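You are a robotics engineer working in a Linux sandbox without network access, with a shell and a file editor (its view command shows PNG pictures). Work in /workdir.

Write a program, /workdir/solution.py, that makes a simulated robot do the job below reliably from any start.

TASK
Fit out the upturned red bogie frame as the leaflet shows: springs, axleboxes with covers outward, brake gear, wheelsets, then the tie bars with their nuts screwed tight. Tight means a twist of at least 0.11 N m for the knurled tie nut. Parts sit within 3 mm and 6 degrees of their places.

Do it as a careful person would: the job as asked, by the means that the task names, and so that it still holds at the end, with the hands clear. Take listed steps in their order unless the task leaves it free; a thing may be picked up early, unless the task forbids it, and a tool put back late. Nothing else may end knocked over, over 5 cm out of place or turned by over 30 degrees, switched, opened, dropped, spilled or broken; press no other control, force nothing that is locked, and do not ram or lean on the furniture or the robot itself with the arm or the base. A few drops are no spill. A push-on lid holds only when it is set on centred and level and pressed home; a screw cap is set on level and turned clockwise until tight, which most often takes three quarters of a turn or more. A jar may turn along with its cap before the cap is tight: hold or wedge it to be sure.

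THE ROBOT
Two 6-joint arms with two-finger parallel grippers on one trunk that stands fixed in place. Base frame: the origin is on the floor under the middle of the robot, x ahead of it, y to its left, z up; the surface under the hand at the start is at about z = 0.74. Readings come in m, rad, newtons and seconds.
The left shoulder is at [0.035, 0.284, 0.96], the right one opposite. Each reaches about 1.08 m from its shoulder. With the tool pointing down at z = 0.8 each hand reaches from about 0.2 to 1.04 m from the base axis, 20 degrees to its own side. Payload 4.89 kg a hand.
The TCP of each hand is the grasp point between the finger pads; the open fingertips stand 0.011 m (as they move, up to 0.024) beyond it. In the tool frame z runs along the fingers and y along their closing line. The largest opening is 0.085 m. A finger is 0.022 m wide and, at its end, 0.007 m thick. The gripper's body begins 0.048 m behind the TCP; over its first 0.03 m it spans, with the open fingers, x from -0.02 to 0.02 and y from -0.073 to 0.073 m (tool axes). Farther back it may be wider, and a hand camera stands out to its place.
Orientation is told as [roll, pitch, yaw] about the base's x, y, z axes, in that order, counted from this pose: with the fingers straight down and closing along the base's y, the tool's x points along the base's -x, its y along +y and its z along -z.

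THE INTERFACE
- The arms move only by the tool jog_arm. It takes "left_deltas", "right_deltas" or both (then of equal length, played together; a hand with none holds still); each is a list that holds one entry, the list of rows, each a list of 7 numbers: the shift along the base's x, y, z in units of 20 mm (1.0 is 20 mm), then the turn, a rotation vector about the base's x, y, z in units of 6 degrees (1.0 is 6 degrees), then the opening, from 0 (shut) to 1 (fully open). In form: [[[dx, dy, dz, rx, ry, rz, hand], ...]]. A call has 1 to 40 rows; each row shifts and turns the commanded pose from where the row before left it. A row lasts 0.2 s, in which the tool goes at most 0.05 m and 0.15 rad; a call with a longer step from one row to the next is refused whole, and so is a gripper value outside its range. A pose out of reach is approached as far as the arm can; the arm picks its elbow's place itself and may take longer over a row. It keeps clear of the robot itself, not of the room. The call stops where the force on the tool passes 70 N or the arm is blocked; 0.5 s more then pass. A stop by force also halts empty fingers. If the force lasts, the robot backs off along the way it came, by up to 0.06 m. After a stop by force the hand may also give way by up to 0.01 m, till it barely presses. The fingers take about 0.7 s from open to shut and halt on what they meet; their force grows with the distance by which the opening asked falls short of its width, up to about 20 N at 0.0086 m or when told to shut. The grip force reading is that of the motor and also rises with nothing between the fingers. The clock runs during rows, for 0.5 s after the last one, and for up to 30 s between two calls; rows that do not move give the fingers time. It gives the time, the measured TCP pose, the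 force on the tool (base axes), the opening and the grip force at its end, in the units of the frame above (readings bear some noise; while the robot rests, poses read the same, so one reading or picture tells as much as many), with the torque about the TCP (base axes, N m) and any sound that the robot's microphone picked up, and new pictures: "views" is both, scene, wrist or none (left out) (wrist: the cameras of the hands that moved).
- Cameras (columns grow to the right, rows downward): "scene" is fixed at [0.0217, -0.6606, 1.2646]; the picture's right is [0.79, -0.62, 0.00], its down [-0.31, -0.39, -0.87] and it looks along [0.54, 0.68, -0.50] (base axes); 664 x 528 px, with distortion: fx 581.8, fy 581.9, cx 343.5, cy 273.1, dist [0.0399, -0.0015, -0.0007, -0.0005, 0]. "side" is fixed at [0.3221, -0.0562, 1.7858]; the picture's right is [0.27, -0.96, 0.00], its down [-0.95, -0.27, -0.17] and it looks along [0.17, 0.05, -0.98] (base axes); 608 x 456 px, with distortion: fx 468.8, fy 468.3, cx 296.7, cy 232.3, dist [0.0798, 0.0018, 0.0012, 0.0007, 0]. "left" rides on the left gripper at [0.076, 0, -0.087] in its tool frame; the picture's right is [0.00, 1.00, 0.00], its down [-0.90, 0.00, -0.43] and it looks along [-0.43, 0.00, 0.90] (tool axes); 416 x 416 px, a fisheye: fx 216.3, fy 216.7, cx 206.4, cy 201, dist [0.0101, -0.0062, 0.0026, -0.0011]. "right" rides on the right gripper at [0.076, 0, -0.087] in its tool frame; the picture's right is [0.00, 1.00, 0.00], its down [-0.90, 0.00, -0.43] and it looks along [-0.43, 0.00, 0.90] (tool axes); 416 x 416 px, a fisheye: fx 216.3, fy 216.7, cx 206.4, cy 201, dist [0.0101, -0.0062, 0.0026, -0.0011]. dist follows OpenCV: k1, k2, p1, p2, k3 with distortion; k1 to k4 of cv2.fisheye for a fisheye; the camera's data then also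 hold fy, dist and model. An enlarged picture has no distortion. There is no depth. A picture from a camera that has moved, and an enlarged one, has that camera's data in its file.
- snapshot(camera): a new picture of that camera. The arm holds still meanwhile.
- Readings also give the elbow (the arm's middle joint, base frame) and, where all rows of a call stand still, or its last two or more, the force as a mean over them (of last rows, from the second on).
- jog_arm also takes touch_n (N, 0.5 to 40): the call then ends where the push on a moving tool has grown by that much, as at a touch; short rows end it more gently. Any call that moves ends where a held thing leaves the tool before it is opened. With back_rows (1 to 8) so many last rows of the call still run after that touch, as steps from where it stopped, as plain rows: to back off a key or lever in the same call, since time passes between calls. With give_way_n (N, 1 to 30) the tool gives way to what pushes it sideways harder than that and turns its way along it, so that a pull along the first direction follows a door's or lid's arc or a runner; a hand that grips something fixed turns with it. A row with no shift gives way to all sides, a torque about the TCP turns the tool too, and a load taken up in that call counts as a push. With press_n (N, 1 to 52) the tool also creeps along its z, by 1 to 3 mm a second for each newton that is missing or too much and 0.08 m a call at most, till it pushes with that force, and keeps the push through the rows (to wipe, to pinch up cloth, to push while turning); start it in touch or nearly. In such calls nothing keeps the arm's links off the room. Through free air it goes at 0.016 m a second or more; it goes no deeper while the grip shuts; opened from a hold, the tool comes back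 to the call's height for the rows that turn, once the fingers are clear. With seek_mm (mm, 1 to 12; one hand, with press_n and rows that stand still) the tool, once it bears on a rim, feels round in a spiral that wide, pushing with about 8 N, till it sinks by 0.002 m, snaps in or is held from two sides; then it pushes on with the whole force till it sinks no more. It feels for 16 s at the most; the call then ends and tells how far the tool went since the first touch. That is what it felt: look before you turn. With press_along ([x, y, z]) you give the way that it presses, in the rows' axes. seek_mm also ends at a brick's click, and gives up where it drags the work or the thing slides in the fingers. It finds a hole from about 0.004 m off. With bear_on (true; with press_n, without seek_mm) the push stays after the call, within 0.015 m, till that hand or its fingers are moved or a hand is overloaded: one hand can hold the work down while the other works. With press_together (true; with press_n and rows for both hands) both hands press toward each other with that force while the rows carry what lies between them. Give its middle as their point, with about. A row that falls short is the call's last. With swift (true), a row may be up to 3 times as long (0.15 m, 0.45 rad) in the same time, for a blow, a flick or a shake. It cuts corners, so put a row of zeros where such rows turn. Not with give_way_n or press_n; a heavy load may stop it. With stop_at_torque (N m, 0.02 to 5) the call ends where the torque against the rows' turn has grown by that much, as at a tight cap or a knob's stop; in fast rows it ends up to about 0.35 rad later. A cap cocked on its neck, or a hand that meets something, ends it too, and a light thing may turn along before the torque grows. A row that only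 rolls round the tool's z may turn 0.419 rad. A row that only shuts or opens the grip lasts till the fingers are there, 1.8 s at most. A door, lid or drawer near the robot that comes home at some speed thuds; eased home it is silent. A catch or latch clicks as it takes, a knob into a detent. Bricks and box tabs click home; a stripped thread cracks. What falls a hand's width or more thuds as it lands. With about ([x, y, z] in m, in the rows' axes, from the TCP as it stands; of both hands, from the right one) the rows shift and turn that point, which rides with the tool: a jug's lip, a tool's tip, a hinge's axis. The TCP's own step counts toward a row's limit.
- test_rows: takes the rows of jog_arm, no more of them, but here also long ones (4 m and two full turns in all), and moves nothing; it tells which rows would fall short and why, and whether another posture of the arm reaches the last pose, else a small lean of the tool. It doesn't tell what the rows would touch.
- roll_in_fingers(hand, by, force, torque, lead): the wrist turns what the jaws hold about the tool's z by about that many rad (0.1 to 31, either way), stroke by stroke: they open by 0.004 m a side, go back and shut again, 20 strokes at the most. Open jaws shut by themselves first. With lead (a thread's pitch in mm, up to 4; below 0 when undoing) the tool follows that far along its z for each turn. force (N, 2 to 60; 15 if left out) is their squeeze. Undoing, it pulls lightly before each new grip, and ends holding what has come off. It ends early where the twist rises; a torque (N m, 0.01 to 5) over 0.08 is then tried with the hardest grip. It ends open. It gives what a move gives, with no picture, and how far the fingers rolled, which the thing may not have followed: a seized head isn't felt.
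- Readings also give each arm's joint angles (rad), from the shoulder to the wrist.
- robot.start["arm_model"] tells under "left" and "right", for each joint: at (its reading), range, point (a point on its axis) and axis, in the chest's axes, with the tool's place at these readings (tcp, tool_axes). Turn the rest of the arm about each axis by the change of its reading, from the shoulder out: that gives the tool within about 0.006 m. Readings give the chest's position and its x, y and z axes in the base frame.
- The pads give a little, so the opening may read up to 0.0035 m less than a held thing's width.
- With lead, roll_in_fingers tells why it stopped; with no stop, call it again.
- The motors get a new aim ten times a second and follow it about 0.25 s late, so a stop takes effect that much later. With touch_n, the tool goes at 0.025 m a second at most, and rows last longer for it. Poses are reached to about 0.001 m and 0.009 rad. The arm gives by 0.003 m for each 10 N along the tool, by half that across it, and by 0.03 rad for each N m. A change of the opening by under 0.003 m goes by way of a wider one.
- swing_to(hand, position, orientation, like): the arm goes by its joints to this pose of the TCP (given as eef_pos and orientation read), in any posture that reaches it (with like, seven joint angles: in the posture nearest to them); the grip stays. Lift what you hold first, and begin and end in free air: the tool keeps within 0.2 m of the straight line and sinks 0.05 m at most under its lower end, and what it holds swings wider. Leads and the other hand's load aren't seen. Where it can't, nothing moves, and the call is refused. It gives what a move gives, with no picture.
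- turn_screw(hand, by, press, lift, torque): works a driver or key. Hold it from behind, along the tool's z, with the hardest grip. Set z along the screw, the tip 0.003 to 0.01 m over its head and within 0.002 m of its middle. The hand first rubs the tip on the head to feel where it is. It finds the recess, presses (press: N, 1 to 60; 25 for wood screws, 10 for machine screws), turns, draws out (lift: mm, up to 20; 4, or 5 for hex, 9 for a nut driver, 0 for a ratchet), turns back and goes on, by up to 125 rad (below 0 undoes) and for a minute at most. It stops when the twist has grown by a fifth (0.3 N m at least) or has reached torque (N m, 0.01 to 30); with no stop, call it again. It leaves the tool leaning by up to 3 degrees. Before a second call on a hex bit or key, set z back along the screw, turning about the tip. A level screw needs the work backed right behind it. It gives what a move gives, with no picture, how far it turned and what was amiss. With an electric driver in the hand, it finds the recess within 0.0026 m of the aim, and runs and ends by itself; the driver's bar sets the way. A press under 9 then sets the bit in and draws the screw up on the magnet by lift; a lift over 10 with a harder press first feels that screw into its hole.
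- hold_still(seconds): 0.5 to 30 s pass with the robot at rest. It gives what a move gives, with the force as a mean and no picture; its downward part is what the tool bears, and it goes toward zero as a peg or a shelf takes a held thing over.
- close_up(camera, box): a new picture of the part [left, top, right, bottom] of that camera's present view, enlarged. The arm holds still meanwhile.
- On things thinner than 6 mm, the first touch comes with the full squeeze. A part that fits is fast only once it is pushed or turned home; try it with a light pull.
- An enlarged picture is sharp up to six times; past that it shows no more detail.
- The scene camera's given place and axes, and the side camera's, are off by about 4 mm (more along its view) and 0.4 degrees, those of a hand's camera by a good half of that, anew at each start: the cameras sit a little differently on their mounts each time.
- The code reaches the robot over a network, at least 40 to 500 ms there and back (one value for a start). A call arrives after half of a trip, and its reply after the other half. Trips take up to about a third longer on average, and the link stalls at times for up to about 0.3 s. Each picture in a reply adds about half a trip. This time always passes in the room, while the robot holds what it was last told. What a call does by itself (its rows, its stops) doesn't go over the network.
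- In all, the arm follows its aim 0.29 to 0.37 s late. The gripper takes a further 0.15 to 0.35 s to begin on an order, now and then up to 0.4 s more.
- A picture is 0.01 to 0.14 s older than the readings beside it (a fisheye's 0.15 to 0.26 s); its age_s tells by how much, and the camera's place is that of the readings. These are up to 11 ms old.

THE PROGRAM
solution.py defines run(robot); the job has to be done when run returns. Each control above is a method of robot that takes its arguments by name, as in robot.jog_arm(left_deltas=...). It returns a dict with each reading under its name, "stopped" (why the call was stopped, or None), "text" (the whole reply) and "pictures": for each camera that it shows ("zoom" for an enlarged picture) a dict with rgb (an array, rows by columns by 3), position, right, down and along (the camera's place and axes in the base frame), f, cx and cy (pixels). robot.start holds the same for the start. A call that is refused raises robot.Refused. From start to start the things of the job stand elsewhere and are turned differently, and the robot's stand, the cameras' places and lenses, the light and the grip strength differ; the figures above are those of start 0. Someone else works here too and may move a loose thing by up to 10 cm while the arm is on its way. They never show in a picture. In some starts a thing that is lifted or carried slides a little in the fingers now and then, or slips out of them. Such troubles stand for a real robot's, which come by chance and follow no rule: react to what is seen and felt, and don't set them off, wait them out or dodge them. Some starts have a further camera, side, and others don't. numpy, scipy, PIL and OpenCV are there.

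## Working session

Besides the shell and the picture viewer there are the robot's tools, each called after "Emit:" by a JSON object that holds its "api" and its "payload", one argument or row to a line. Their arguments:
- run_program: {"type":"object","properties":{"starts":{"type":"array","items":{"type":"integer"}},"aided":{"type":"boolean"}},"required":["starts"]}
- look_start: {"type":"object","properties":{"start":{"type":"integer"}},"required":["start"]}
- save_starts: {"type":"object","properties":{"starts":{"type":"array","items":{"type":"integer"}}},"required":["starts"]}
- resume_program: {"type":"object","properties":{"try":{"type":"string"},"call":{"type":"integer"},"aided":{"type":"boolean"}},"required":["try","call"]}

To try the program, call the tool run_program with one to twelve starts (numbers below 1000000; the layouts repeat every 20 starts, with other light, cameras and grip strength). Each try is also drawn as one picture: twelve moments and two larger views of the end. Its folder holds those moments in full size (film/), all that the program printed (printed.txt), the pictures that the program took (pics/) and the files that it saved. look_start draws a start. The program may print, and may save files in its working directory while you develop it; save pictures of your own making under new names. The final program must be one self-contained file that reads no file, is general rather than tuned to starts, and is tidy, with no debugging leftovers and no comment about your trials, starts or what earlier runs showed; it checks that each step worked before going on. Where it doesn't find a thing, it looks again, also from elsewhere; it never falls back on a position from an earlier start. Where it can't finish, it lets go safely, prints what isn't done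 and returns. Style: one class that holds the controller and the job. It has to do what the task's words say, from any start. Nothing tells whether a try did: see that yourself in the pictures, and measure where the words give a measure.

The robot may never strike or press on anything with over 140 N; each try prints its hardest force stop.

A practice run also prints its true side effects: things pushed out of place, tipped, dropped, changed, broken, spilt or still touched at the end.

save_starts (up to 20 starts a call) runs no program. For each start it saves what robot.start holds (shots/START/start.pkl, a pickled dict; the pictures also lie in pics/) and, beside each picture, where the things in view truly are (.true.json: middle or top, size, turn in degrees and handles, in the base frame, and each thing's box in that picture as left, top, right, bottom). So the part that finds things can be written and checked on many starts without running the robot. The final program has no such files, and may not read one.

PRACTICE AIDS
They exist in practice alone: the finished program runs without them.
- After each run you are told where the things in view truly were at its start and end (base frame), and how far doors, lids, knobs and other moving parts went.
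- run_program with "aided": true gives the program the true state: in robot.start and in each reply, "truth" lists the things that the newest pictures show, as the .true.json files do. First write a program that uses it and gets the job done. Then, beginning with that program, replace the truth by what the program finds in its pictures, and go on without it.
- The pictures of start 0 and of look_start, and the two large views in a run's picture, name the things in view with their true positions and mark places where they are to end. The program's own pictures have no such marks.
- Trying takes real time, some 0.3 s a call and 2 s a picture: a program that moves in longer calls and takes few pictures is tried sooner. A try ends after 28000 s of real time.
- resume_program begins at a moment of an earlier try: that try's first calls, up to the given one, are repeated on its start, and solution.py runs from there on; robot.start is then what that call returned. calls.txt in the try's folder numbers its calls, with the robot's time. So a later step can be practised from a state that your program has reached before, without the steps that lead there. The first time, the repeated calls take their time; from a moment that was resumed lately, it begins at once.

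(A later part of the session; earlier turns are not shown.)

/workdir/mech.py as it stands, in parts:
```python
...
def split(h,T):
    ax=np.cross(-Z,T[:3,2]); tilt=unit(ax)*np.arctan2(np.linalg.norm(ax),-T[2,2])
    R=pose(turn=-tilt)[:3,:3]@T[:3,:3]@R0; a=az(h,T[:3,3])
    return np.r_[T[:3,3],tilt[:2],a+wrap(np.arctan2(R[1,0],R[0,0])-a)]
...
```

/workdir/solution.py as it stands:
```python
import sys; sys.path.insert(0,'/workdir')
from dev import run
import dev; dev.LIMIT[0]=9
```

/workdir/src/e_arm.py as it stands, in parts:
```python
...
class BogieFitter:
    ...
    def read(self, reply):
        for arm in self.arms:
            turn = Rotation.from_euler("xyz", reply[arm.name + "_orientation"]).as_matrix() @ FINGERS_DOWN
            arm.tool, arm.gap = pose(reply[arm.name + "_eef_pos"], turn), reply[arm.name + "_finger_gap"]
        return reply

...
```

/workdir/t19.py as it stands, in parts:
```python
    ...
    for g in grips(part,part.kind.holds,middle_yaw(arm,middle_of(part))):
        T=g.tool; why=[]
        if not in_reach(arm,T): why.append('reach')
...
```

```bash
cd /workdir && sed -i 's/        T=g.tool; why=\[\]/        if g.style[1]: continue\n        T=g.tool; why=["%.0f"%(g.width*1e3)]/; s/\[:14\]/[:9]/' t19.py && python t19.py 016_start92:148:bar 016_start95:85:axle; python - <<'E'
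import re
for r in '88','85','83':
    L=open(f'/workdir/runs/016_start{r}/log.txt').read().split('\n'); print(r,[l for l in L if 'FRAME' in l][0][50:])
    for i,l in enumerate(L):
        if 'DEPTH axlebox' in l:
            h=[x for x in L[:i] if ' held ' in x][-1]; s=[x for x in L[:i] if 'stands' in x][-1]; g=lambda x:re.sub(r' +',' ',re.search(r' e (\[.*?\])',x)[1])
            print('  ',l[21:],'|held',re.sub(' +',' ',h[21:]),'|st',re.sub(' +',' ',s[26:]),'|gate',g(L[i-2]),'end',g(L[i-1]),re.search(r'e (\[.*?\])',L[i-1])[1])
        elif 'FRAME' in l: print('   F',l[13:52])
E
```

```text
016_start92 [138.5   0.3   9.3] [ -0.  -0. -90.] [('tie bar', array([839.,  -0., 757.]))]
[(('60',), 51), (('12', 'fleaf'), 216), (('60', 'fleaf'), 60), (('60', 'hleaf'), 11), (('60', 'reach'), 14), (('60', 'htie bar'), 19), (('12', 'fleaf', 'reach'), 150), (('60', 'fleaf', 'hleaf'), 28), (('60', 'fleaf', 'htie bar'), 10)]
016_start95 [ -24.  -435.6    0.4] [-0.  -0.  63.2] [('nut', array([ 602., -270.,  754.])), ('nut', array([ 510., -386.,  746.])), ('nut', array([ 592., -402.,  748.])), ('axlebox', array([ 573., -384.,  750.]))]
[(('32',), 28), (('23', 'fnut'), 88), (('32', 'fbeside'), 60), (('32', 'table'), 4), (('23', 'fbeside', 'fnut'), 22), (('32', 'fbeside', 'fnut'), 20), (('23', 'fnut', 'table'), 10), (('32', 'fbeside', 'table'), 2), (('32', 'fbeside', 'hbeside'), 4)]
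88 q0.68 ['[-1.2 -0.7 -0.4] [-0.3 -0.1  0.1]', '[ 0.7  2.5 -0.5] [ 0.1 -0.  -0.2]']
   F [554.7  -0.2 749.2] [-0.   0.  90.2] q0
    0 0.7  |held q0.76 [-0. 0.4 -0.1] [-0. 0. -0.] |st [-0.4 0.2] 0.07 |gate [-0. -0.1 0.3] end [-0.2 0.5 4.7] [620.6 -57.2 824. ]
    0 15.6  |held q0.65 [-0. 0.2 3.7] [-0. 0.1 0. ] |st [0.2 0.2] -0.03 |gate [-0.1 -0.3 0.2] end [ 0.3 0.6 19.6] [489.8 -54.8 842.9]
    1 14.4  |held q0.65 [-0. 0.3 3.4] [-0. 0.1 0. ] |st [0. 0.2] -0.04 |gate [-0.8 -0.2 0.2] end [-0.1 1.3 18.4] [489.5 -54.6 841.4]
   F [554.9  -0.2 749.2] [-0.   0.  90.2] q0
    2 14.6  |held q0.63 [-0. -0.1 3.4] [-0. 0.1 0. ] |st [0. 0.2] -0.04 |gate [0.3 0.2 0.2] end [-0.2 1.1 18.6] [489.3 -54.2 841.6]
    3 14.0  |held q0.64 [-0. 0.3 4. ] [-0. 0.1 0. ] |st [-0.1 0. ] -0.03 |gate [-0.5 -0.8 0. ] end [ 0.3 1.1 18. ] [489.5 -54.2 841.6]
    4 14.3  |held q0.63 [-0. 0.3 3.6] [-0. 0.1 0. ] |st [-0.2 0.1] -0.05 |gate [ 0.6 0.3 -0. ] end [ 0.2 0.5 18.3] [490.1 -54.1 841.5]
    5 -0.8  |held q0.63 [-0. 0. 3.7] [-0. 0.1 0. ] |st [-0. -0.] -0.03 |gate [-0.1 0.2 -0.2] end [-0.1 1. 3.2] [490.2 -54.3 826.5]
    0 -1.0  |held q0.72 [ 0. -0.3 0.8] [-0. -0. 0.] |st [-0. 0.3] 0.03 |gate [-0. 0.4 -0.2] end [-0.6 0.4 3. ] [620.   55.5 823.7]
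    0 -0.8  |held q0.69 [0. 0.3 1.1] [ 0. -0.1 0. ] |st [ 0.2 -0.2] -0.05 |gate [ 0. -0.2 0.6] end [-0.6 -0.4 3.2] [489.   54.8 823.5]
85 q0.69 ['[-1.1 -1.   4.8] [-0.2 -0.1 -0. ]', '[-3.1  2.9  1.7] [-0.   0.1 -0. ]']
   F [554.3 -49.1 749.3] [ 0.   0.  90.1] q0
    0 11.5  |held q0.70 [-0. 0.7 -0.8] [ 0. 0. -0.1] |st [-0.1 -0.3] 0.01 |gate [0. 0. 0.3] end [ 0.2 -0.8 15.5] [ 620.8 -104.4  834.6]
    1 0.6  |held q0.70 [-0. 0.6 -0.5] [ 0. 0. -0.1] |st [ 0.1 -0.1] 0.01 |gate [0.3 0.2 0.1] end [ 0.4 -0.4 4.6] [ 620.9 -104.5  824.1]
    0 15.3  |held q0.67 [ 0. -0. 1.5] [-0. -0.1 0. ] |st [0.5 0.3] 0.09 |gate [ 0.2 -0.3 -0.1] end [ 0.4 -0.4 19.3] [ 489.3 -105.6  839.8]
    1 16.0  |held q0.70 [ 0. -0.2 1. ] [-0. -0.1 0. ] |st [ 0.3 -0.1] 0.07 |gate [ 0.1 -0.5 -0.3] end [-0.1 -0.5 20. ] [ 489.1 -105.2  840. ]
   F [554.5 -49.1 749.3] [ 0.   0.  90.1] q0
    2 -1.9  |held q0.69 [ 0. -0.3 1.8] [-0. -0.1 0. ] |st [ 0.3 -0.1] 0.07 |gate [-0.3 -0. -0.5] end [-0.3 -0.3 2.1] [ 489.2 -105.6  823. ]
    0 0.6  |held q0.70 [-0. -0.1 -0.5] [ 0. -0. 0.] |st [ 0.2 -0.2] 0.02 |gate [0.3 0.2 0.2] end [0.1 0.5 4.6] [620.1   7.2 828.2]
    0 18.1  |held q0.66 [-0. 0.8 -3.3] [ 0. 0. -0.1] |st [0.1 0.1] -0.02 |gate [-0. -0.2 0.5] end [-0. -0.3 22.1] [489.7   4.5 838.7]
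    1 1.1  |held q0.67 [-0. 0.6 -3.2] [ 0. 0. -0.1] |st [ 0.2 -0. ] 0.02 |gate [ 0.2 -0.6 0.2] end [-0.3 -0.1 5.1] [489.2   4.3 821.8]
83 71 ['[0.2 2.1 0. ] [-0.  -0.1  0.3]', '[ 1.2  0.7 -5.6] [0.1 0.1 0.2]']
   F [455.1 100.4 748.8] [-0.  0. 90.] q0.71
    0 16.2  |held q0.73 [-0. -0.2 0.6] [-0. -0. 0.] |st [-0.3 -0.2] 0.02 |gate [ 0.3 -0. -0.2] end [ 0. 0.4 20.2] [520.9  45.3 841. ]
    1 15.9  |held q0.74 [ 0. -0.4 0.7] [-0. -0. 0.] |st [-0.2 -0. ] 0.02 |gate [-0.4 0.6 -0.4] end [-0.2 -0.4 19.9] [520.8  45.  840.9]
   F [455.  100.1 748.9] [-0.  0. 90.] q0.72
    2 -0.2  |held q0.73 [-0. -0.2 0.4] [-0. -0. 0.] |st [-0.2 -0. ] 0.02 |gate [ 0.1 -0. -0.8] end [ 0. -0.5 3.8] [520.8  44.2 824.4]
    0 -1.4  |held q0.67 [ 0. -0.4 1.2] [-0. -0.2 -0. ] |st [-0. 0.1] 0.00 |gate [-0.3 0.1 -0.2] end [-0.7 0. 2.6] [389.2  44.7 822.7]
    0 1.6  |held q0.65 [-0. -0.8 0.8] [-0. 0.1 0. ] |st [0.7 0. ] 0.04 |gate [0.1 0. 0.4] end [ 0.7 -0.8 5.6] [520.3 154.5 824.8]
    0 -0.6  |held q0.66 [ 0. -0.5 0.7] [-0. -0.1 -0. ] |st [0.6 0.2] -0.09 |gate [-0.4 0.2 -0.4] end [-0. 0.2 3.4] [388.9 154.2 822.4]
```

```bash
cd /workdir && ls && wc -l src/*.py && cat build.py && cat lint.py && diff -r src old/src_016 && echo same
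```

```text
__pycache__
ba.py
base.py
build.py
core.py
crop.py
dev.py
dv.py
ed.py
fitframe4.py
fitparts.py
layouts.py
lg.py
lint.py
mech.py
memlog.sh
mosaic.py
nuts.py
off.py
old
ortho.py
pics
plot.py
runs
shots
show.py
solution.py
src
start0
stats.py
stub.py
t1.py
t10.py
t11.py
t12.py
t13.py
t14.py
t15.py
t16.py
t17.py
t18.py
t19.py
t2.py
t20.py
t21.py
t22.py
t23.py
t24.py
t25.py
t26.py
t3.py
t4.py
t5.py
t6.py
t7.py
t8.py
t9.py
tmp
tools_montage.py
  217 src/a_geometry.py
  174 src/b_vision.py
   88 src/c_models.py
   86 src/d_kinds.py
  209 src/e_arm.py
  209 src/f_scene.py
   89 src/g_plan.py
  232 src/h_handle.py
 1304 total
import glob
open('/workdir/solution.py','w').write(''.join(open(f).read() for f in sorted(glob.glob('/workdir/src/*.py'))))
# static checks: call signatures, unknown names/methods, unused names, long lines
import ast,inspect,builtins,symtable,re,dv
T=ast.parse(dv.SRC); G=vars(dv); C=dv.BogieFitter; own={n.name for n in T.body if isinstance(n,(ast.FunctionDef,ast.ClassDef))}
for n in ast.walk(T):
    if isinstance(n,ast.Call):
        f=n.func; fn=None; extra=0
        if isinstance(f,ast.Name) and f.id in own: fn=G[f.id]
        if isinstance(f,ast.Attribute) and isinstance(f.value,ast.Name) and f.value.id=='self':
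            fn=getattr(C,f.attr,None); extra=1
            if fn is None: print('no method',f.attr,n.lineno)
        if fn:
            star=any(isinstance(a,ast.Starred) for a in n.args); sig=inspect.signature(fn)
            try: (sig.bind_partial if star else sig.bind)(*[0]*(extra+sum(not isinstance(a,ast.Starred) for a in n.args)),**{k.arg:0 for k in n.keywords if k.arg})
            except TypeError as e: print('bad call',ast.unparse(n)[:80],n.lineno,e)
top=symtable.symtable(dv.SRC,'s','exec'); defined={s.get_name() for s in top.get_symbols() if s.is_assigned() or s.is_imported()}
def walk(t):
    for s in t.get_symbols():
        if s.is_global() and s.is_referenced() and s.get_name() not in defined and not hasattr(builtins,s.get_name()): print('unknown',s.get_name(),t.get_name())
    for c in t.get_children(): walk(c)
walk(top)
for name in sorted(defined|{k for k in vars(C) if k[0]!='_'}):
    if len(re.findall(r'\b%s\b'%name,dv.SRC))<2: print('unused',name)
kw={k.arg for n in ast.walk(T) if isinstance(n,ast.Call) for k in n.keywords}|{n.attr for n in ast.walk(T) if isinstance(n,ast.Attribute) and isinstance(n.ctx,ast.Store)}
for n in ast.walk(T):
    if isinstance(n,ast.Attribute) and isinstance(n.value,ast.Name) and n.value.id in('self','arm','part','grip','kind','view','match','thing','nut','guess','hold','body','place') and n.attr not in kw and not hasattr(C,n.attr): print('attr?',n.value.id,n.attr,n.lineno)
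L=dv.SRC.split('\n'); print(len(L),'lines; over 120:',sum(len(l)>120 for l in L))
same
```

```bash
cd /workdir && cat src/a_*.py src/b_*.py src/c_*.py
```

```text
"""Fits out the wagon bogie: springs, axleboxes, brake gear, wheelsets, tie bars and nuts.

Each thing has a solid model. Its pose comes from matching the model's edges to the pictures of the hand cameras,
and the same solids keep the hand clear of its surroundings. Poses are 4 x 4 matrices in metres; models are
written in millimetres.
"""
import contextlib
import functools
import itertools
from types import SimpleNamespace as Record

import cv2
import numpy as np
from scipy.spatial import ConvexHull
from scipy.spatial.transform import Rotation

MM = 1e-3
X, Y, Z = np.eye(3)
SIGNS = list(itertools.product((-1, 1), repeat=2))
AROUND = np.array([X, Y, -X, -Y])
QUARTER = np.pi / 2


# ---------------------------------------------------------------------------------------------------- poses

def unit(v):
    return v / (np.linalg.norm(v, axis=-1, keepdims=True) + 1e-12)


def mm(*values):
    return MM * np.array(values, float)


def pose(shift=(0, 0, 0), turn=(0, 0, 0)):
    """The pose with this shift and this turn, which is a rotation vector or a matrix."""
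    T = np.eye(4)
    turn = np.asarray(turn, float)
    T[:3, :3] = turn if turn.ndim == 2 else cv2.Rodrigues(turn)[0]
    T[:3, 3] = shift
    return T


def inverse(T):
    return pose(-T[:3, :3].T @ T[:3, 3], T[:3, :3].T)


def apply(T, points):
    return np.asarray(points) @ T[:3, :3].T + T[:3, 3]


def nudged(T, shift=(0, 0, 0), turn=(0, 0, 0)):
    """T shifted, and turned about its own origin, in the outer frame's axes."""
    return pose(T[:3, 3] + shift, pose(turn=turn)[:3, :3] @ T[:3, :3])


def change(A, B):
    """The shift and the turn that nudge A into B."""
    return B[:3, 3] - A[:3, 3], Rotation.from_matrix(B[:3, :3] @ A[:3, :3].T).as_rotvec()


def apart(A, B):
    return np.linalg.norm(B[:3, 3] - A[:3, 3])


def swing(a, b):
    """The shortest turn from direction a to direction b."""
    axis = np.cross(a, b)
    return unit(axis) * np.arctan2(np.linalg.norm(axis), np.dot(a, b))


def tilt_of(T):
    return np.arccos(np.clip(T[2, 2], -1, 1))


# ---------------------------------------------------------------------------------------------------- solids

def block(x, y, length, width, low, high, top=(0, 0, 0), foot=(0, 0, 0)):
    """Corners of a box; top and foot are chamfers along x, y and z."""
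    levels = [(foot[0], foot[1], low), (0, 0, low + foot[2]), (0, 0, high - top[2]), (top[0], top[1], high)]
    return mm(*[[x + i * (length / 2 - a), y + j * (width / 2 - b), z] for a, b, z in levels for i, j in SIGNS])


def rod(x, y, low, high, radius, top_radius=None, turn=(0, 0, 0)):
    """A cylinder or cone along z, then turned about the model's origin."""
    return pose(turn=turn) @ pose(mm(x, y, low)), *mm(high - low, radius, top_radius or radius)


def pin(x, y, low, high, radius, point, tip_radius):
    return [rod(x, y, low, high - point, radius), rod(x, y, high - point, high, radius, tip_radius)]


def circle(at, height, radius, count):
    angle = np.arange(count) * 2 * np.pi / count
    out = np.c_[np.cos(angle), np.sin(angle), 0 * angle]
    return apply(at, radius * out + height * Z), np.cross(Z, out) @ at[:3, :3].T


def line(a, b, pitch):
    count = max(1, round(np.linalg.norm(b - a) / pitch))
    return a + np.outer((np.arange(count) + 0.5) / count, b - a), np.tile(unit(b - a), (count, 1))


def solid(blocks=(), rods=(), holes=(), pitch=1.0):
    """A union of convex pieces, with points every `pitch` along its edges; holes are rims (x, y, z, radius)."""
    hulls = [ConvexHull(corners) for corners in blocks]
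    edges = [line(*hull.points[np.delete(hull.simplices[face], k)], pitch * MM)
             for hull in hulls for face, others in enumerate(hull.neighbors) for k, other in enumerate(others)
             if face < other and hull.equations[face, :3] @ hull.equations[other, :3] < 0.99]
    rims = [(pose(mm(x, y, z)), 0, radius * MM) for x, y, z, radius in holes]
    for at, height, radius, top_radius in rods:
        rims += [(at, 0, radius), (at, height, top_radius)]
        hulls.append(ConvexHull(np.concatenate([circle(*rim, 16)[0] for rim in rims[-2:]])))
    faces = [np.unique(hull.equations.round(7), axis=0) for hull in hulls]
    pieces = [hull.points[hull.vertices] for hull in hulls]
    body = Record(planes=np.concatenate(faces), first=np.cumsum([0] + [len(f) for f in faces[:-1]]), rods=rods,
                  wire=None, pitch=pitch * MM, pieces=pieces, corners=np.concatenate(pieces))
    if edges:
        points, along = map(np.concatenate, zip(*edges))
        u = 0.2 * MM * unit(np.cross(along, [0.53, 0.31, 0.79]))
        filled = np.mean([distance(body, points + np.cos(a) * u + np.sin(a) * np.cross(along, u)) < 0
                          for a in np.arange(32) * np.pi / 16], axis=0)
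        crease = (abs(filled - 0.5) > 0.04) & (filled < 0.9)
        edges = [(points[crease], along[crease])]
    edges += [circle(*rim, max(8, round(2 * np.pi * rim[2] / body.pitch))) for rim in rims]
    points, along = map(np.concatenate, zip(*edges))
    once = np.sort(np.unique(points.round(6), axis=0, return_index=True)[1])
    body.points, body.along = points[once], along[once]
    body.size = np.ptp(body.corners, axis=0)
    body.middle = body.corners.min(axis=0) + body.size / 2
    body.radius = np.linalg.norm(body.corners - body.middle, axis=1).max()
    return body


def coil(radius, height, gauge, turns, end_rise):
    """A spring with close-wound end turns: a cylinder to the touch and a wire to the eye."""
    body = solid(rods=[rod(0, 0, 0, height, radius + gauge / 2)])
    angle = np.arange(0, 2 * np.pi * turns, body.pitch / MM / radius)
    ends = gauge / 2 + np.array([0, end_rise])
    rise = np.interp(angle / (2 * np.pi), [0, 1, turns - 1, turns], np.r_[ends, height - ends[::-1]])
    path = MM * np.c_[radius * np.cos(angle), radius * np.sin(angle), rise]
    body.wire = Record(path=path, along=unit(np.gradient(path, axis=0)), radius=gauge / 2 * MM)
    return body


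def middle_of(thing):
    return apply(thing.pose, thing.body.middle)


def distance(body, points):
    """How far the points lie outside the solid, at the least; negative inside."""
    return np.maximum.reduceat(points @ body.planes[:, :3].T + body.planes[:, 3], body.first, axis=1).min(axis=1)


def clearance(body, T, things, enough=0.02):
    """The least distance between a solid at T and the things, or `enough` if that is less."""
    for thing in things:
        relative = inverse(thing.pose) @ T
        for one, other, between in (body, thing.body, relative), (thing.body, body, inverse(relative)):
            points = apply(between, np.r_[one.points, one.corners])
            near = (abs(points - other.middle) < other.size / 2 + enough).all(axis=1)
            if near.any():
                enough = min(enough, distance(other, points[near]).min())
            if enough < 0:
                return enough
    return enough


def hidden(body, points, eye, grow=-0.12 * MM):
    """Which points the solid, grown by so much, hides from the eye."""
    near = (points @ body.planes[:, :3].T + body.planes[:, 3] - grow).astype(np.float32)
    far = (body.planes[:, :3] @ eye + body.planes[:, 3] - grow).astype(np.float32)
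    falling = near > far
    with np.errstate(divide="ignore", invalid="ignore"):
        cut = near / (near - far)
    enter = np.maximum.reduceat(np.where(near > 0, np.where(falling, cut, 2), 0), body.first, axis=1)
    leave = np.minimum.reduceat(np.where((far > 0) & ~falling, cut, 1), body.first, axis=1)
    return (enter < leave).any(axis=1)


def wire_outline(wire, eye, skip):
    side = wire.radius * unit(np.cross(wire.along, wire.path - eye))
    points, along = np.r_[wire.path + side, wire.path - side][::skip], np.r_[wire.along, wire.along][::skip]
    sight = unit(eye - points)
    ahead = sight @ wire.path.T - np.sum(sight * points, axis=1)[:, None]
    squares = np.sum(points ** 2, axis=1)[:, None] + np.sum(wire.path ** 2, axis=1) - 2 * points @ wire.path.T
    keep = ~((ahead > wire.radius) & (squares - ahead ** 2 < (0.97 * wire.radius) ** 2)).any(axis=1)
    return points[keep], along[keep]


def outline(body, eye, skip=1):
    """Points and directions of the edges and silhouettes that the eye sees, in the solid's frame."""
    if body.wire:
        return wire_outline(body.wire, eye, skip)
    edges = [(body.points, body.along)]
    for at, height, radius, top_radius in body.rods:
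        x, y, z = (eye - at[:3, 3]) @ at[:3, :3]
        share = (radius + (top_radius - radius) * z / height) / (np.hypot(x, y) + 1e-9)
        for sign in (-1, 1) if abs(share) < 0.67 else ():
            angle = np.arctan2(y, x) + sign * np.arccos(share)
            out = np.array([np.cos(angle), np.sin(angle), 0])
            edges.append(line(*apply(at, [radius * out, top_radius * out + height * Z]), body.pitch))
    points, along = (np.concatenate(column)[::skip] for column in zip(*edges))
    keep = (abs(np.sum(unit(points - eye) * along, axis=1)) < 0.97) & ~hidden(body, points, eye)
    return points[keep], along[keep]


def unscreened(points, eye, screens):
    """Which points none of the screening things hides from the eye."""
    keep = np.ones(len(points), bool)
    sight = unit(points - eye)
    for thing in screens:
        back = inverse(thing.pose)
        offset = middle_of(thing) - eye
        near = keep & (offset @ offset - (sight @ offset) ** 2 < thing.body.radius ** 2)
        if near.any():
            keep[near] = ~hidden(thing.body, apply(back, points[near] - 1.5 * MM * sight[near]), apply(back, eye))
    return keep


# ---------------------------------------------------------------------------------------------------- pictures

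def make_view(picture, camera, in_front):
    """An enlarged picture made ready for matching; `in_front` are the fingers and what they hold.

    The tint is about 0 for steel, above that for wood and brass, and below it for blue.
    """
    rgb = picture["rgb"].astype(np.float32)
    tone = np.log(cv2.GaussianBlur(rgb, (0, 0), 0.8) + 20)
    tone = 2 * tone - tone.mean(axis=2, keepdims=True)
    tint = np.log(cv2.GaussianBlur(rgb, (0, 0), 1.5) + 6) @ np.float32([0, 1, -1])
    axes = Rotation.from_matrix(np.array([picture["right"], picture["down"], picture["along"]]).T).as_matrix()
    return Record(rgb=picture["rgb"], tone=tone, tint=tint, slopes=slopes_of(tone), camera=camera, in_front=in_front,
                  f=picture["f"], centre=np.r_[picture["cx"], picture["cy"]], given=pose(picture["position"], axes))


def slopes_of(tone):
    """The colour gradient as a vector of doubled angle, so that its sign doesn't count."""
    gx, gy = (cv2.Scharr(tone, -1, *d) / 32 for d in ((1, 0), (0, 1)))
    return np.dstack([(gx * gx - gy * gy).mean(axis=2), 2 * (gx * gy).mean(axis=2)])


def steepness(slopes, nx, ny):
    """The strength of an edge with this normal; edges that run another way give nothing."""
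    c, s, u, v = nx * nx - ny * ny, 2 * nx * ny, slopes[..., 0], slopes[..., 1]
    return np.sqrt(np.maximum(u * c + v * s - 0.8 * abs(v * c - u * s), 0))


def eye_of(view):
    return view.given @ view.camera.fix


def project(view, points):
    p = apply(inverse(eye_of(view)), points)
    return view.centre + view.f * p[..., :2] / np.maximum(p[..., 2:], 0.01)


def in_picture(view, pixels):
    return ((pixels > 3) & (pixels < np.array(view.rgb.shape[1::-1]) - 4)).all(axis=-1)


def point_at(view, pixel, height):
    eye = eye_of(view)
    ray = eye[:3, :3] @ np.r_[(pixel - view.centre) / view.f, 1]
    return eye[:3, 3] + ray * (height - eye[2, 3]) / ray[2]


def edges_in(view, body, T, screens):
    eye = eye_of(view)[:3, 3]
    points, along = outline(body, apply(inverse(T), eye))
    world = apply(T, points)
    keep = in_picture(view, project(view, world))
    keep[keep] = unscreened(world[keep], eye, [thing for thing in view.in_front if thing.body is not body] + screens)
    return points[keep], along[keep]


def nearest_edges(view, T, points, along, spread):
    """For each model point: its normal in the picture, the pixels from it to a real edge, and the trust in that."""
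    world = apply(T, points)
    pixels = project(view, world)
    normal = unit(project(view, apply(T, points + 0.1 * MM * along)) - pixels)[:, ::-1] * [1, -1]
    spread = max(1.0, spread * view.f / np.linalg.norm(world.mean(axis=0) - view.given[:3, 3]))
    reach = int(2.5 * spread + 2)
    grid = (pixels[:, None] + np.arange(-reach, reach + 1)[:, None] * normal[:, None]).astype(np.float32)
    profile = steepness(cv2.remap(view.slopes, grid, None, cv2.INTER_LINEAR), normal[:, :1], normal[:, 1:])
    before, mid, after = profile[:, :-2], profile[:, 1:-1], profile[:, 2:]
    peak = (mid > before) & (mid >= after)
    offset = np.arange(1 - reach, reach) + peak * 0.5 * (after - before) / np.maximum(2 * mid - before - after, 1e-9)
    near = peak * np.exp(-0.5 * (offset / spread) ** 2)
    best = np.arange(len(pixels)), (near * mid / (mid + 0.05)).argmax(axis=1)
    return normal, offset[best], near[best] * mid[best] ** 2 / (mid[best] ** 2 + 0.015 ** 2)


def refine(body, T, views, screens, spread, slack, axes=np.eye(3), cameras=()):
    """Pulls the pose onto the pictures' edges from up to `spread` away, and with it the mounts of `cameras`.

    `slack` tells how far T may be off: three shifts and three turns in `axes`. The result's `quality` is the
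    share of the model's edges that were found, lengthwise or crosswise, whichever is less; its `gain` is the length
    found less the length missed.
    """
    start, firmness = T, np.r_[slack, np.tile(MOUNT_SLACK, len(cameras))] ** -2.0
    for spread in np.geomspace(spread, 0.25 * MM, 2 + int(1.5 * np.log(spread / (0.25 * MM)))):
        seen = [(view, *edges_in(view, body, T, screens)) for view in views]
        seen = [entry for entry in seen if len(entry[1]) > 3]
        for _ in range(3):
            drift = np.concatenate([v @ axes for v in change(start, T)]
                                   + [v for camera in cameras for v in change(pose(), camera.fix)])
            matrix, pull = np.diag(firmness), -firmness * drift
            for view, points, along in seen:
                normal, offset, trust = nearest_edges(view, T, points, along, spread)
                eye, world = eye_of(view), apply(T, points)
                local = apply(inverse(eye), world)
                across = np.c_[normal, -np.sum(normal * local[:, :2], axis=1) / local[:, 2]]
                outward = across @ eye[:3, :3].T
                rates = np.hstack([outward @ axes, np.cross(world - T[:3, 3], outward) @ axes]
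                                  + [-np.c_[across, np.cross(local, across)] * (c is view.camera) for c in cameras])
                weight = trust * min(body.pitch / (6 * MM), 40 / len(points)) / spread ** 2
                matrix += rates.T @ (rates * weight[:, None])
                pull += rates.T @ (weight * offset * local[:, 2] / view.f)
            step = np.linalg.solve(matrix, pull).reshape(-1, 2, 3)
            T = nudged(T, *step[0] @ axes.T)
            for camera, (shift, turn) in zip(cameras, step[1:]):
                camera.fix = camera.fix @ pose(shift, turn)
    trust = np.concatenate([[0]] + [nearest_edges(view, T, *edges, 0.35 * MM)[2] for view, *edges in seen])
    ways = np.concatenate([[[2, 2]]] + [along ** 2 @ [[1, 0], [0, 1], [0, 1]] for *_, along in seen])
    quality, gain = min(trust @ ways / ways.sum(axis=0)), np.sum(trust - 0.4) * body.pitch
    return Record(body=body, pose=T, quality=quality, gain=gain)


def covered(view, things, border=3):
    """The pixels that the things cover, and so many round them."""
    mask = np.zeros(view.rgb.shape[:2], np.uint8)
    for thing in things:
        to_eye = inverse(eye_of(view)) @ thing.pose
        for piece in thing.body.pieces:
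            p = apply(to_eye, piece)
            if p[:, 2].min() > 0.02:
                pixels = view.centre + view.f * p[:, :2] / p[:, 2:]
                cv2.fillConvexPoly(mask, cv2.convexHull(pixels.astype(np.int32)), 1)
    return cv2.dilate(mask, np.ones((2 * border + 1,) * 2)) > 0


def share_within(values, bounds):
    return np.sum((values > bounds[0]) & (values < bounds[1])) / max(values.size, 1)


def corners_in(view):
    """The pixels where edges of several directions meet, as they do on every part; the strongest first."""
    strength = cv2.GaussianBlur(np.sqrt(abs(cv2.cornerMinEigenVal(view.tone[..., 2].copy(), 15))), (0, 0), 4)
    rows, columns = np.nonzero((strength > 0.05) & (strength == cv2.dilate(strength, np.ones((15, 15)))))
    return np.c_[columns, rows][np.argsort(-strength[rows, columns])]


def edge_maps(view, plane, reach, step, blind):
    """Evidence for edges of eight directions, laid flat on a plane; zero where the picture tells nothing."""
    ticks = np.arange(-reach, reach + 1) * step
    pixels = project(view, apply(plane, ticks[None, :, None] * X + ticks[:, None, None] * Y)).astype(np.float32)
    blur = 0.5 * step * view.f / np.linalg.norm(plane[:3, 3] - view.given[:3, 3])
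    slopes = slopes_of(cv2.remap(cv2.GaussianBlur(view.tone, (0, 0), blur), pixels, None, cv2.INTER_LINEAR,
                                 borderMode=cv2.BORDER_REPLICATE))
    maps = np.array([steepness(slopes, -np.sin(a), np.cos(a)) for a in np.arange(8) * np.pi / 8])
    seen = cv2.remap(np.float32(~blind), pixels, None, cv2.INTER_NEAREST)
    return np.float32((maps / (maps + 0.05) - 0.25) * seen)


def sweep(body, ground, stances, views, screens, span, step):
    """Slides the solid over the ground plane in each stance; gives (score, pose) for each, the best first.

    It slides as far as `span`; without a span, as far as it still covers the plane's origin.
    """
    height = np.mean([apply(stance, body.middle)[2] for stance in stances])
    slide, margin = int((span or body.radius) / step), int(1.5 * body.radius / step)
    ticks = np.arange(-slide, slide + 1) * step
    shifts = (ticks[None, :, None] * X + ticks[:, None, None] * Y).reshape(-1, 3)
    layers = [(apply(inverse(ground), eye_of(view)[:3, 3]),
               edge_maps(view, ground @ pose(height * Z), slide + margin, step, covered(view, view.in_front + screens)))
              for view in views]
    side, skip, found = 2 * (slide + margin) + 1, max(1, round(1.5 * step / body.pitch)), []
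    for stance in stances:
        reach = np.inf if span else body.size / 2 + 5 * MM
        places = shifts[(abs(shifts @ stance[:3, :3]) < reach).all(axis=1)]
        cells, score = (np.round(places[:, :2] / step).astype(int) + slide) @ [1, side], 0
        for eye, maps in layers:
            points, along = outline(body, apply(inverse(stance), eye), skip)
            rays = apply(stance, [points, points + MM * along]) - eye
            spot, ahead = eye[:2] + rays[..., :2] * (height - eye[2]) / rays[..., 2:]
            direction = np.round(np.arctan2(*(ahead - spot).T[::-1]) * 8 / np.pi).astype(int) % 8
            marks = np.clip(np.round(spot / step).astype(int) + margin, 0, 2 * margin) @ [1, side]
            marks += direction * side ** 2
            score = score + maps.take(marks[:, None] + cells).sum(axis=0) * skip * body.pitch
        found.append((score.max(), ground @ pose(places[score.argmax()]) @ stance))
    return sorted(found, key=lambda entry: -entry[0])


# ---------------------------------------------------------------------------------------------------- the hand

FINGERS_DOWN = np.diag([-1.0, 1.0, -1.0])
FULL_GAP = 0.085
CAMERA_SLANT = 0.4445
MOUNT = pose([0.076, 0, -0.087], -CAMERA_SLANT * Y) @ pose(turn=QUARTER * Z)
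MOUNT_SLACK = np.r_[mm(3, 3, 3), 0.005, 0.005, 0.005]


def tip_reach(gap):
    """How far the fingertips stand beyond the TCP at this opening."""
    return np.sqrt(0.0575 ** 2 - (gap / 2 - 0.0057) ** 2) - 0.0332


@functools.cache
def fingers(gap_mm):
    """The pads and their linkage in the tool's frame; each link is half a width and its joints (y, z, radius)."""
    inner, tip = gap_mm / 2, tip_reach(gap_mm * MM) / MM
    knee_y, knee_z = np.interp(gap_mm, [0, 40, 85], [55.5, 60.7, 62.1]), np.interp(gap_mm, [0, 85], [-64, -87.6])
    links = [(11, [(inner + 3.75, tip - 3.75, 3.75), (inner + 3.75, tip - 34, 3.75)]),
             (8, [(inner + 10, tip - 14, 4), (inner + 7.5, tip - 44.5, 5), (inner + 14, tip - 44.5, 4)]),
             (9, [(inner + 10, tip - 34, 4), (inner + 7.5, tip - 44.5, 5), (inner + 25.5, tip - 51, 5)]),
             (19.5, [(inner + 7.5, tip - 44.5, 5.5), (13.2, -77.5, 6)]),
             (12, [(inner + 25.5, tip - 51, 5), (knee_y, knee_z, 6), (30.6, -83.5, 6)])]
    return solid([mm(*[[x, side * (y + i * r), z + j * r]
                       for y, z, r in joints for i, j in SIGNS for x in (-half, half)])
                  for half, joints in links for side in (-1, 1)], pitch=3)


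HOUSING = solid([block(0, 0, 75, 85, -150, -64, top=(20, 15, 14)), block(-45, 0, 20, 40, -140, -85),
                 apply(MOUNT, block(0, 0, 30, 30, -27, 0))], [rod(0, 0, -300, -150, 60, 45)], pitch=5)


# ---------------------------------------------------------------------------------------------------- the kit

def stud(x, y, low):
    return pin(x, y, low, 84.1, 3, 1.5, 2)


def frame_body():
    lead_in = (2.2, 1.5, 3.55)
    blocks, rods = [block(0, 0, 262, 164, 0, 14.1), block(0, 0, 46.6, 128, 14.1, 33.6)], []
    for side in -1, 1:
        blocks += [block(0, 64 * side, 239.4, 9.9, 14.1, 25.7), block(0, 64 * side, 84.4, 9.9, 25.7, 66.2, lead_in),
                   block(116 * side, 0, 7.5, 118.1, 14.1, 33.6)]
    for i, j in SIGNS:
        blocks.append(block(93.7 * i, 64 * j, 52, 9.9, 25.7, 66.2, lead_in))
        rods += [rod(55 * i, 64 * j, 23.3, 25.7, 9), *pin(55 * i, 64 * j, 25.7, 39.7, 3.75, 3, 1.75),
                 rod(15 * i, 28 * j, 33.6, 48, 5.8), *pin(15 * i, 28 * j, 48, 63.8, 2.7, 2, 1.4),
                 *stud(110 * i, 64 * j, 66.2)]
    return solid(blocks, rods, pitch=3)


def axlebox_body():
    blocks = [block(0, 0, 23.8, 19.8, 0, 9.9), block(0, 11.4, 23.8, 3, 0, 19.8)]
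    blocks += [block(8.7 * i, 0, 6.4, 19.8, 9.9, 19.8, top=(1.5, 0, 3)) for i in (-1, 1)]
    blocks += [block(13.95 * i, 7.75 * j, 4.1, 4.3, 0, 16.7, foot=(0, 1.3, 2.5)) for i, j in SIGNS]
    return solid(blocks, [rod(0, -11, 12.9, 14, 8, turn=-QUARTER * X)])


def wheelset_body():
    steps = [(41.6, 43.8, 30.5), (43.8, 51.3, 27.5), (41.4, 51.5, 23.5), (51.5, 72.4, 4.8)]
    steps += [(-high, -low, radius) for low, high, radius in steps] + [(-41.4, 41.4, 7)]
    return solid(rods=[rod(0, 0, *step, turn=QUARTER * Y) for step in steps], pitch=2)


def rims(offset, height, radius):
    return [(x, 0, z, radius) for x in {-offset, offset} for z in (0, height)]


FRAME = frame_body()
STUD = solid(rods=stud(0, 0, 71.2), pitch=0.5)
BOARD = solid([block(0, 0, 329.5, 800, 0, 9)], pitch=6)
BOARD_EDGES, BOARD_TOP = BOARD.size[:2] / 2, BOARD.size[2]
BESIDE_BOARD = solid([block(0, 605 * side, 600, 300, 0, 50) for side in (-1, 1)], pitch=6)
SPRING_BODY = coil(5.75, 18, 1.9, 6, 1.6)
AXLEBOX_BODY = axlebox_body()
BEAM_BODY = solid([block(0, 0, 103.7, 12, 0, 11.8)] + [block(48.8 * i, 8.25, 6.8, 4.5, 0, 15.8) for i in (-1, 1)],
                  pin(0, 0, 11.8, 25.5, 2.6, 2, 1.3), rims(28, 11.8, 3.2))
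LINK_BODY = solid([block(0, 0, 43.5, 12.9, 0, 10.7)], holes=rims(15, 10.7, 3.3))
WHEELSET_BODY = wheelset_body()
CHOCKS = solid([block(0, 20 * j, 125, 7, -31, -25) for j in (-1, 1)], pitch=3)
BAR_BODY = solid([block(0, 0, 238, 13.8, 0, 5), block(0, 0, 59.6, 11.6, 5, 15.8, top=(1, 1, 1))],
                 holes=rims(110, 5, 3.5), pitch=1.5)
NUT_BODY = solid(rods=[rod(0, 0, 0, 11.8, 7.7)], holes=rims(0, 11.8, 3.1))
LEAFLET = solid([apply(pose(5.5 * MM * Z, np.pi / 6 * Y), block(1, 0, 2, 420, 5, 303))], pitch=6)
```

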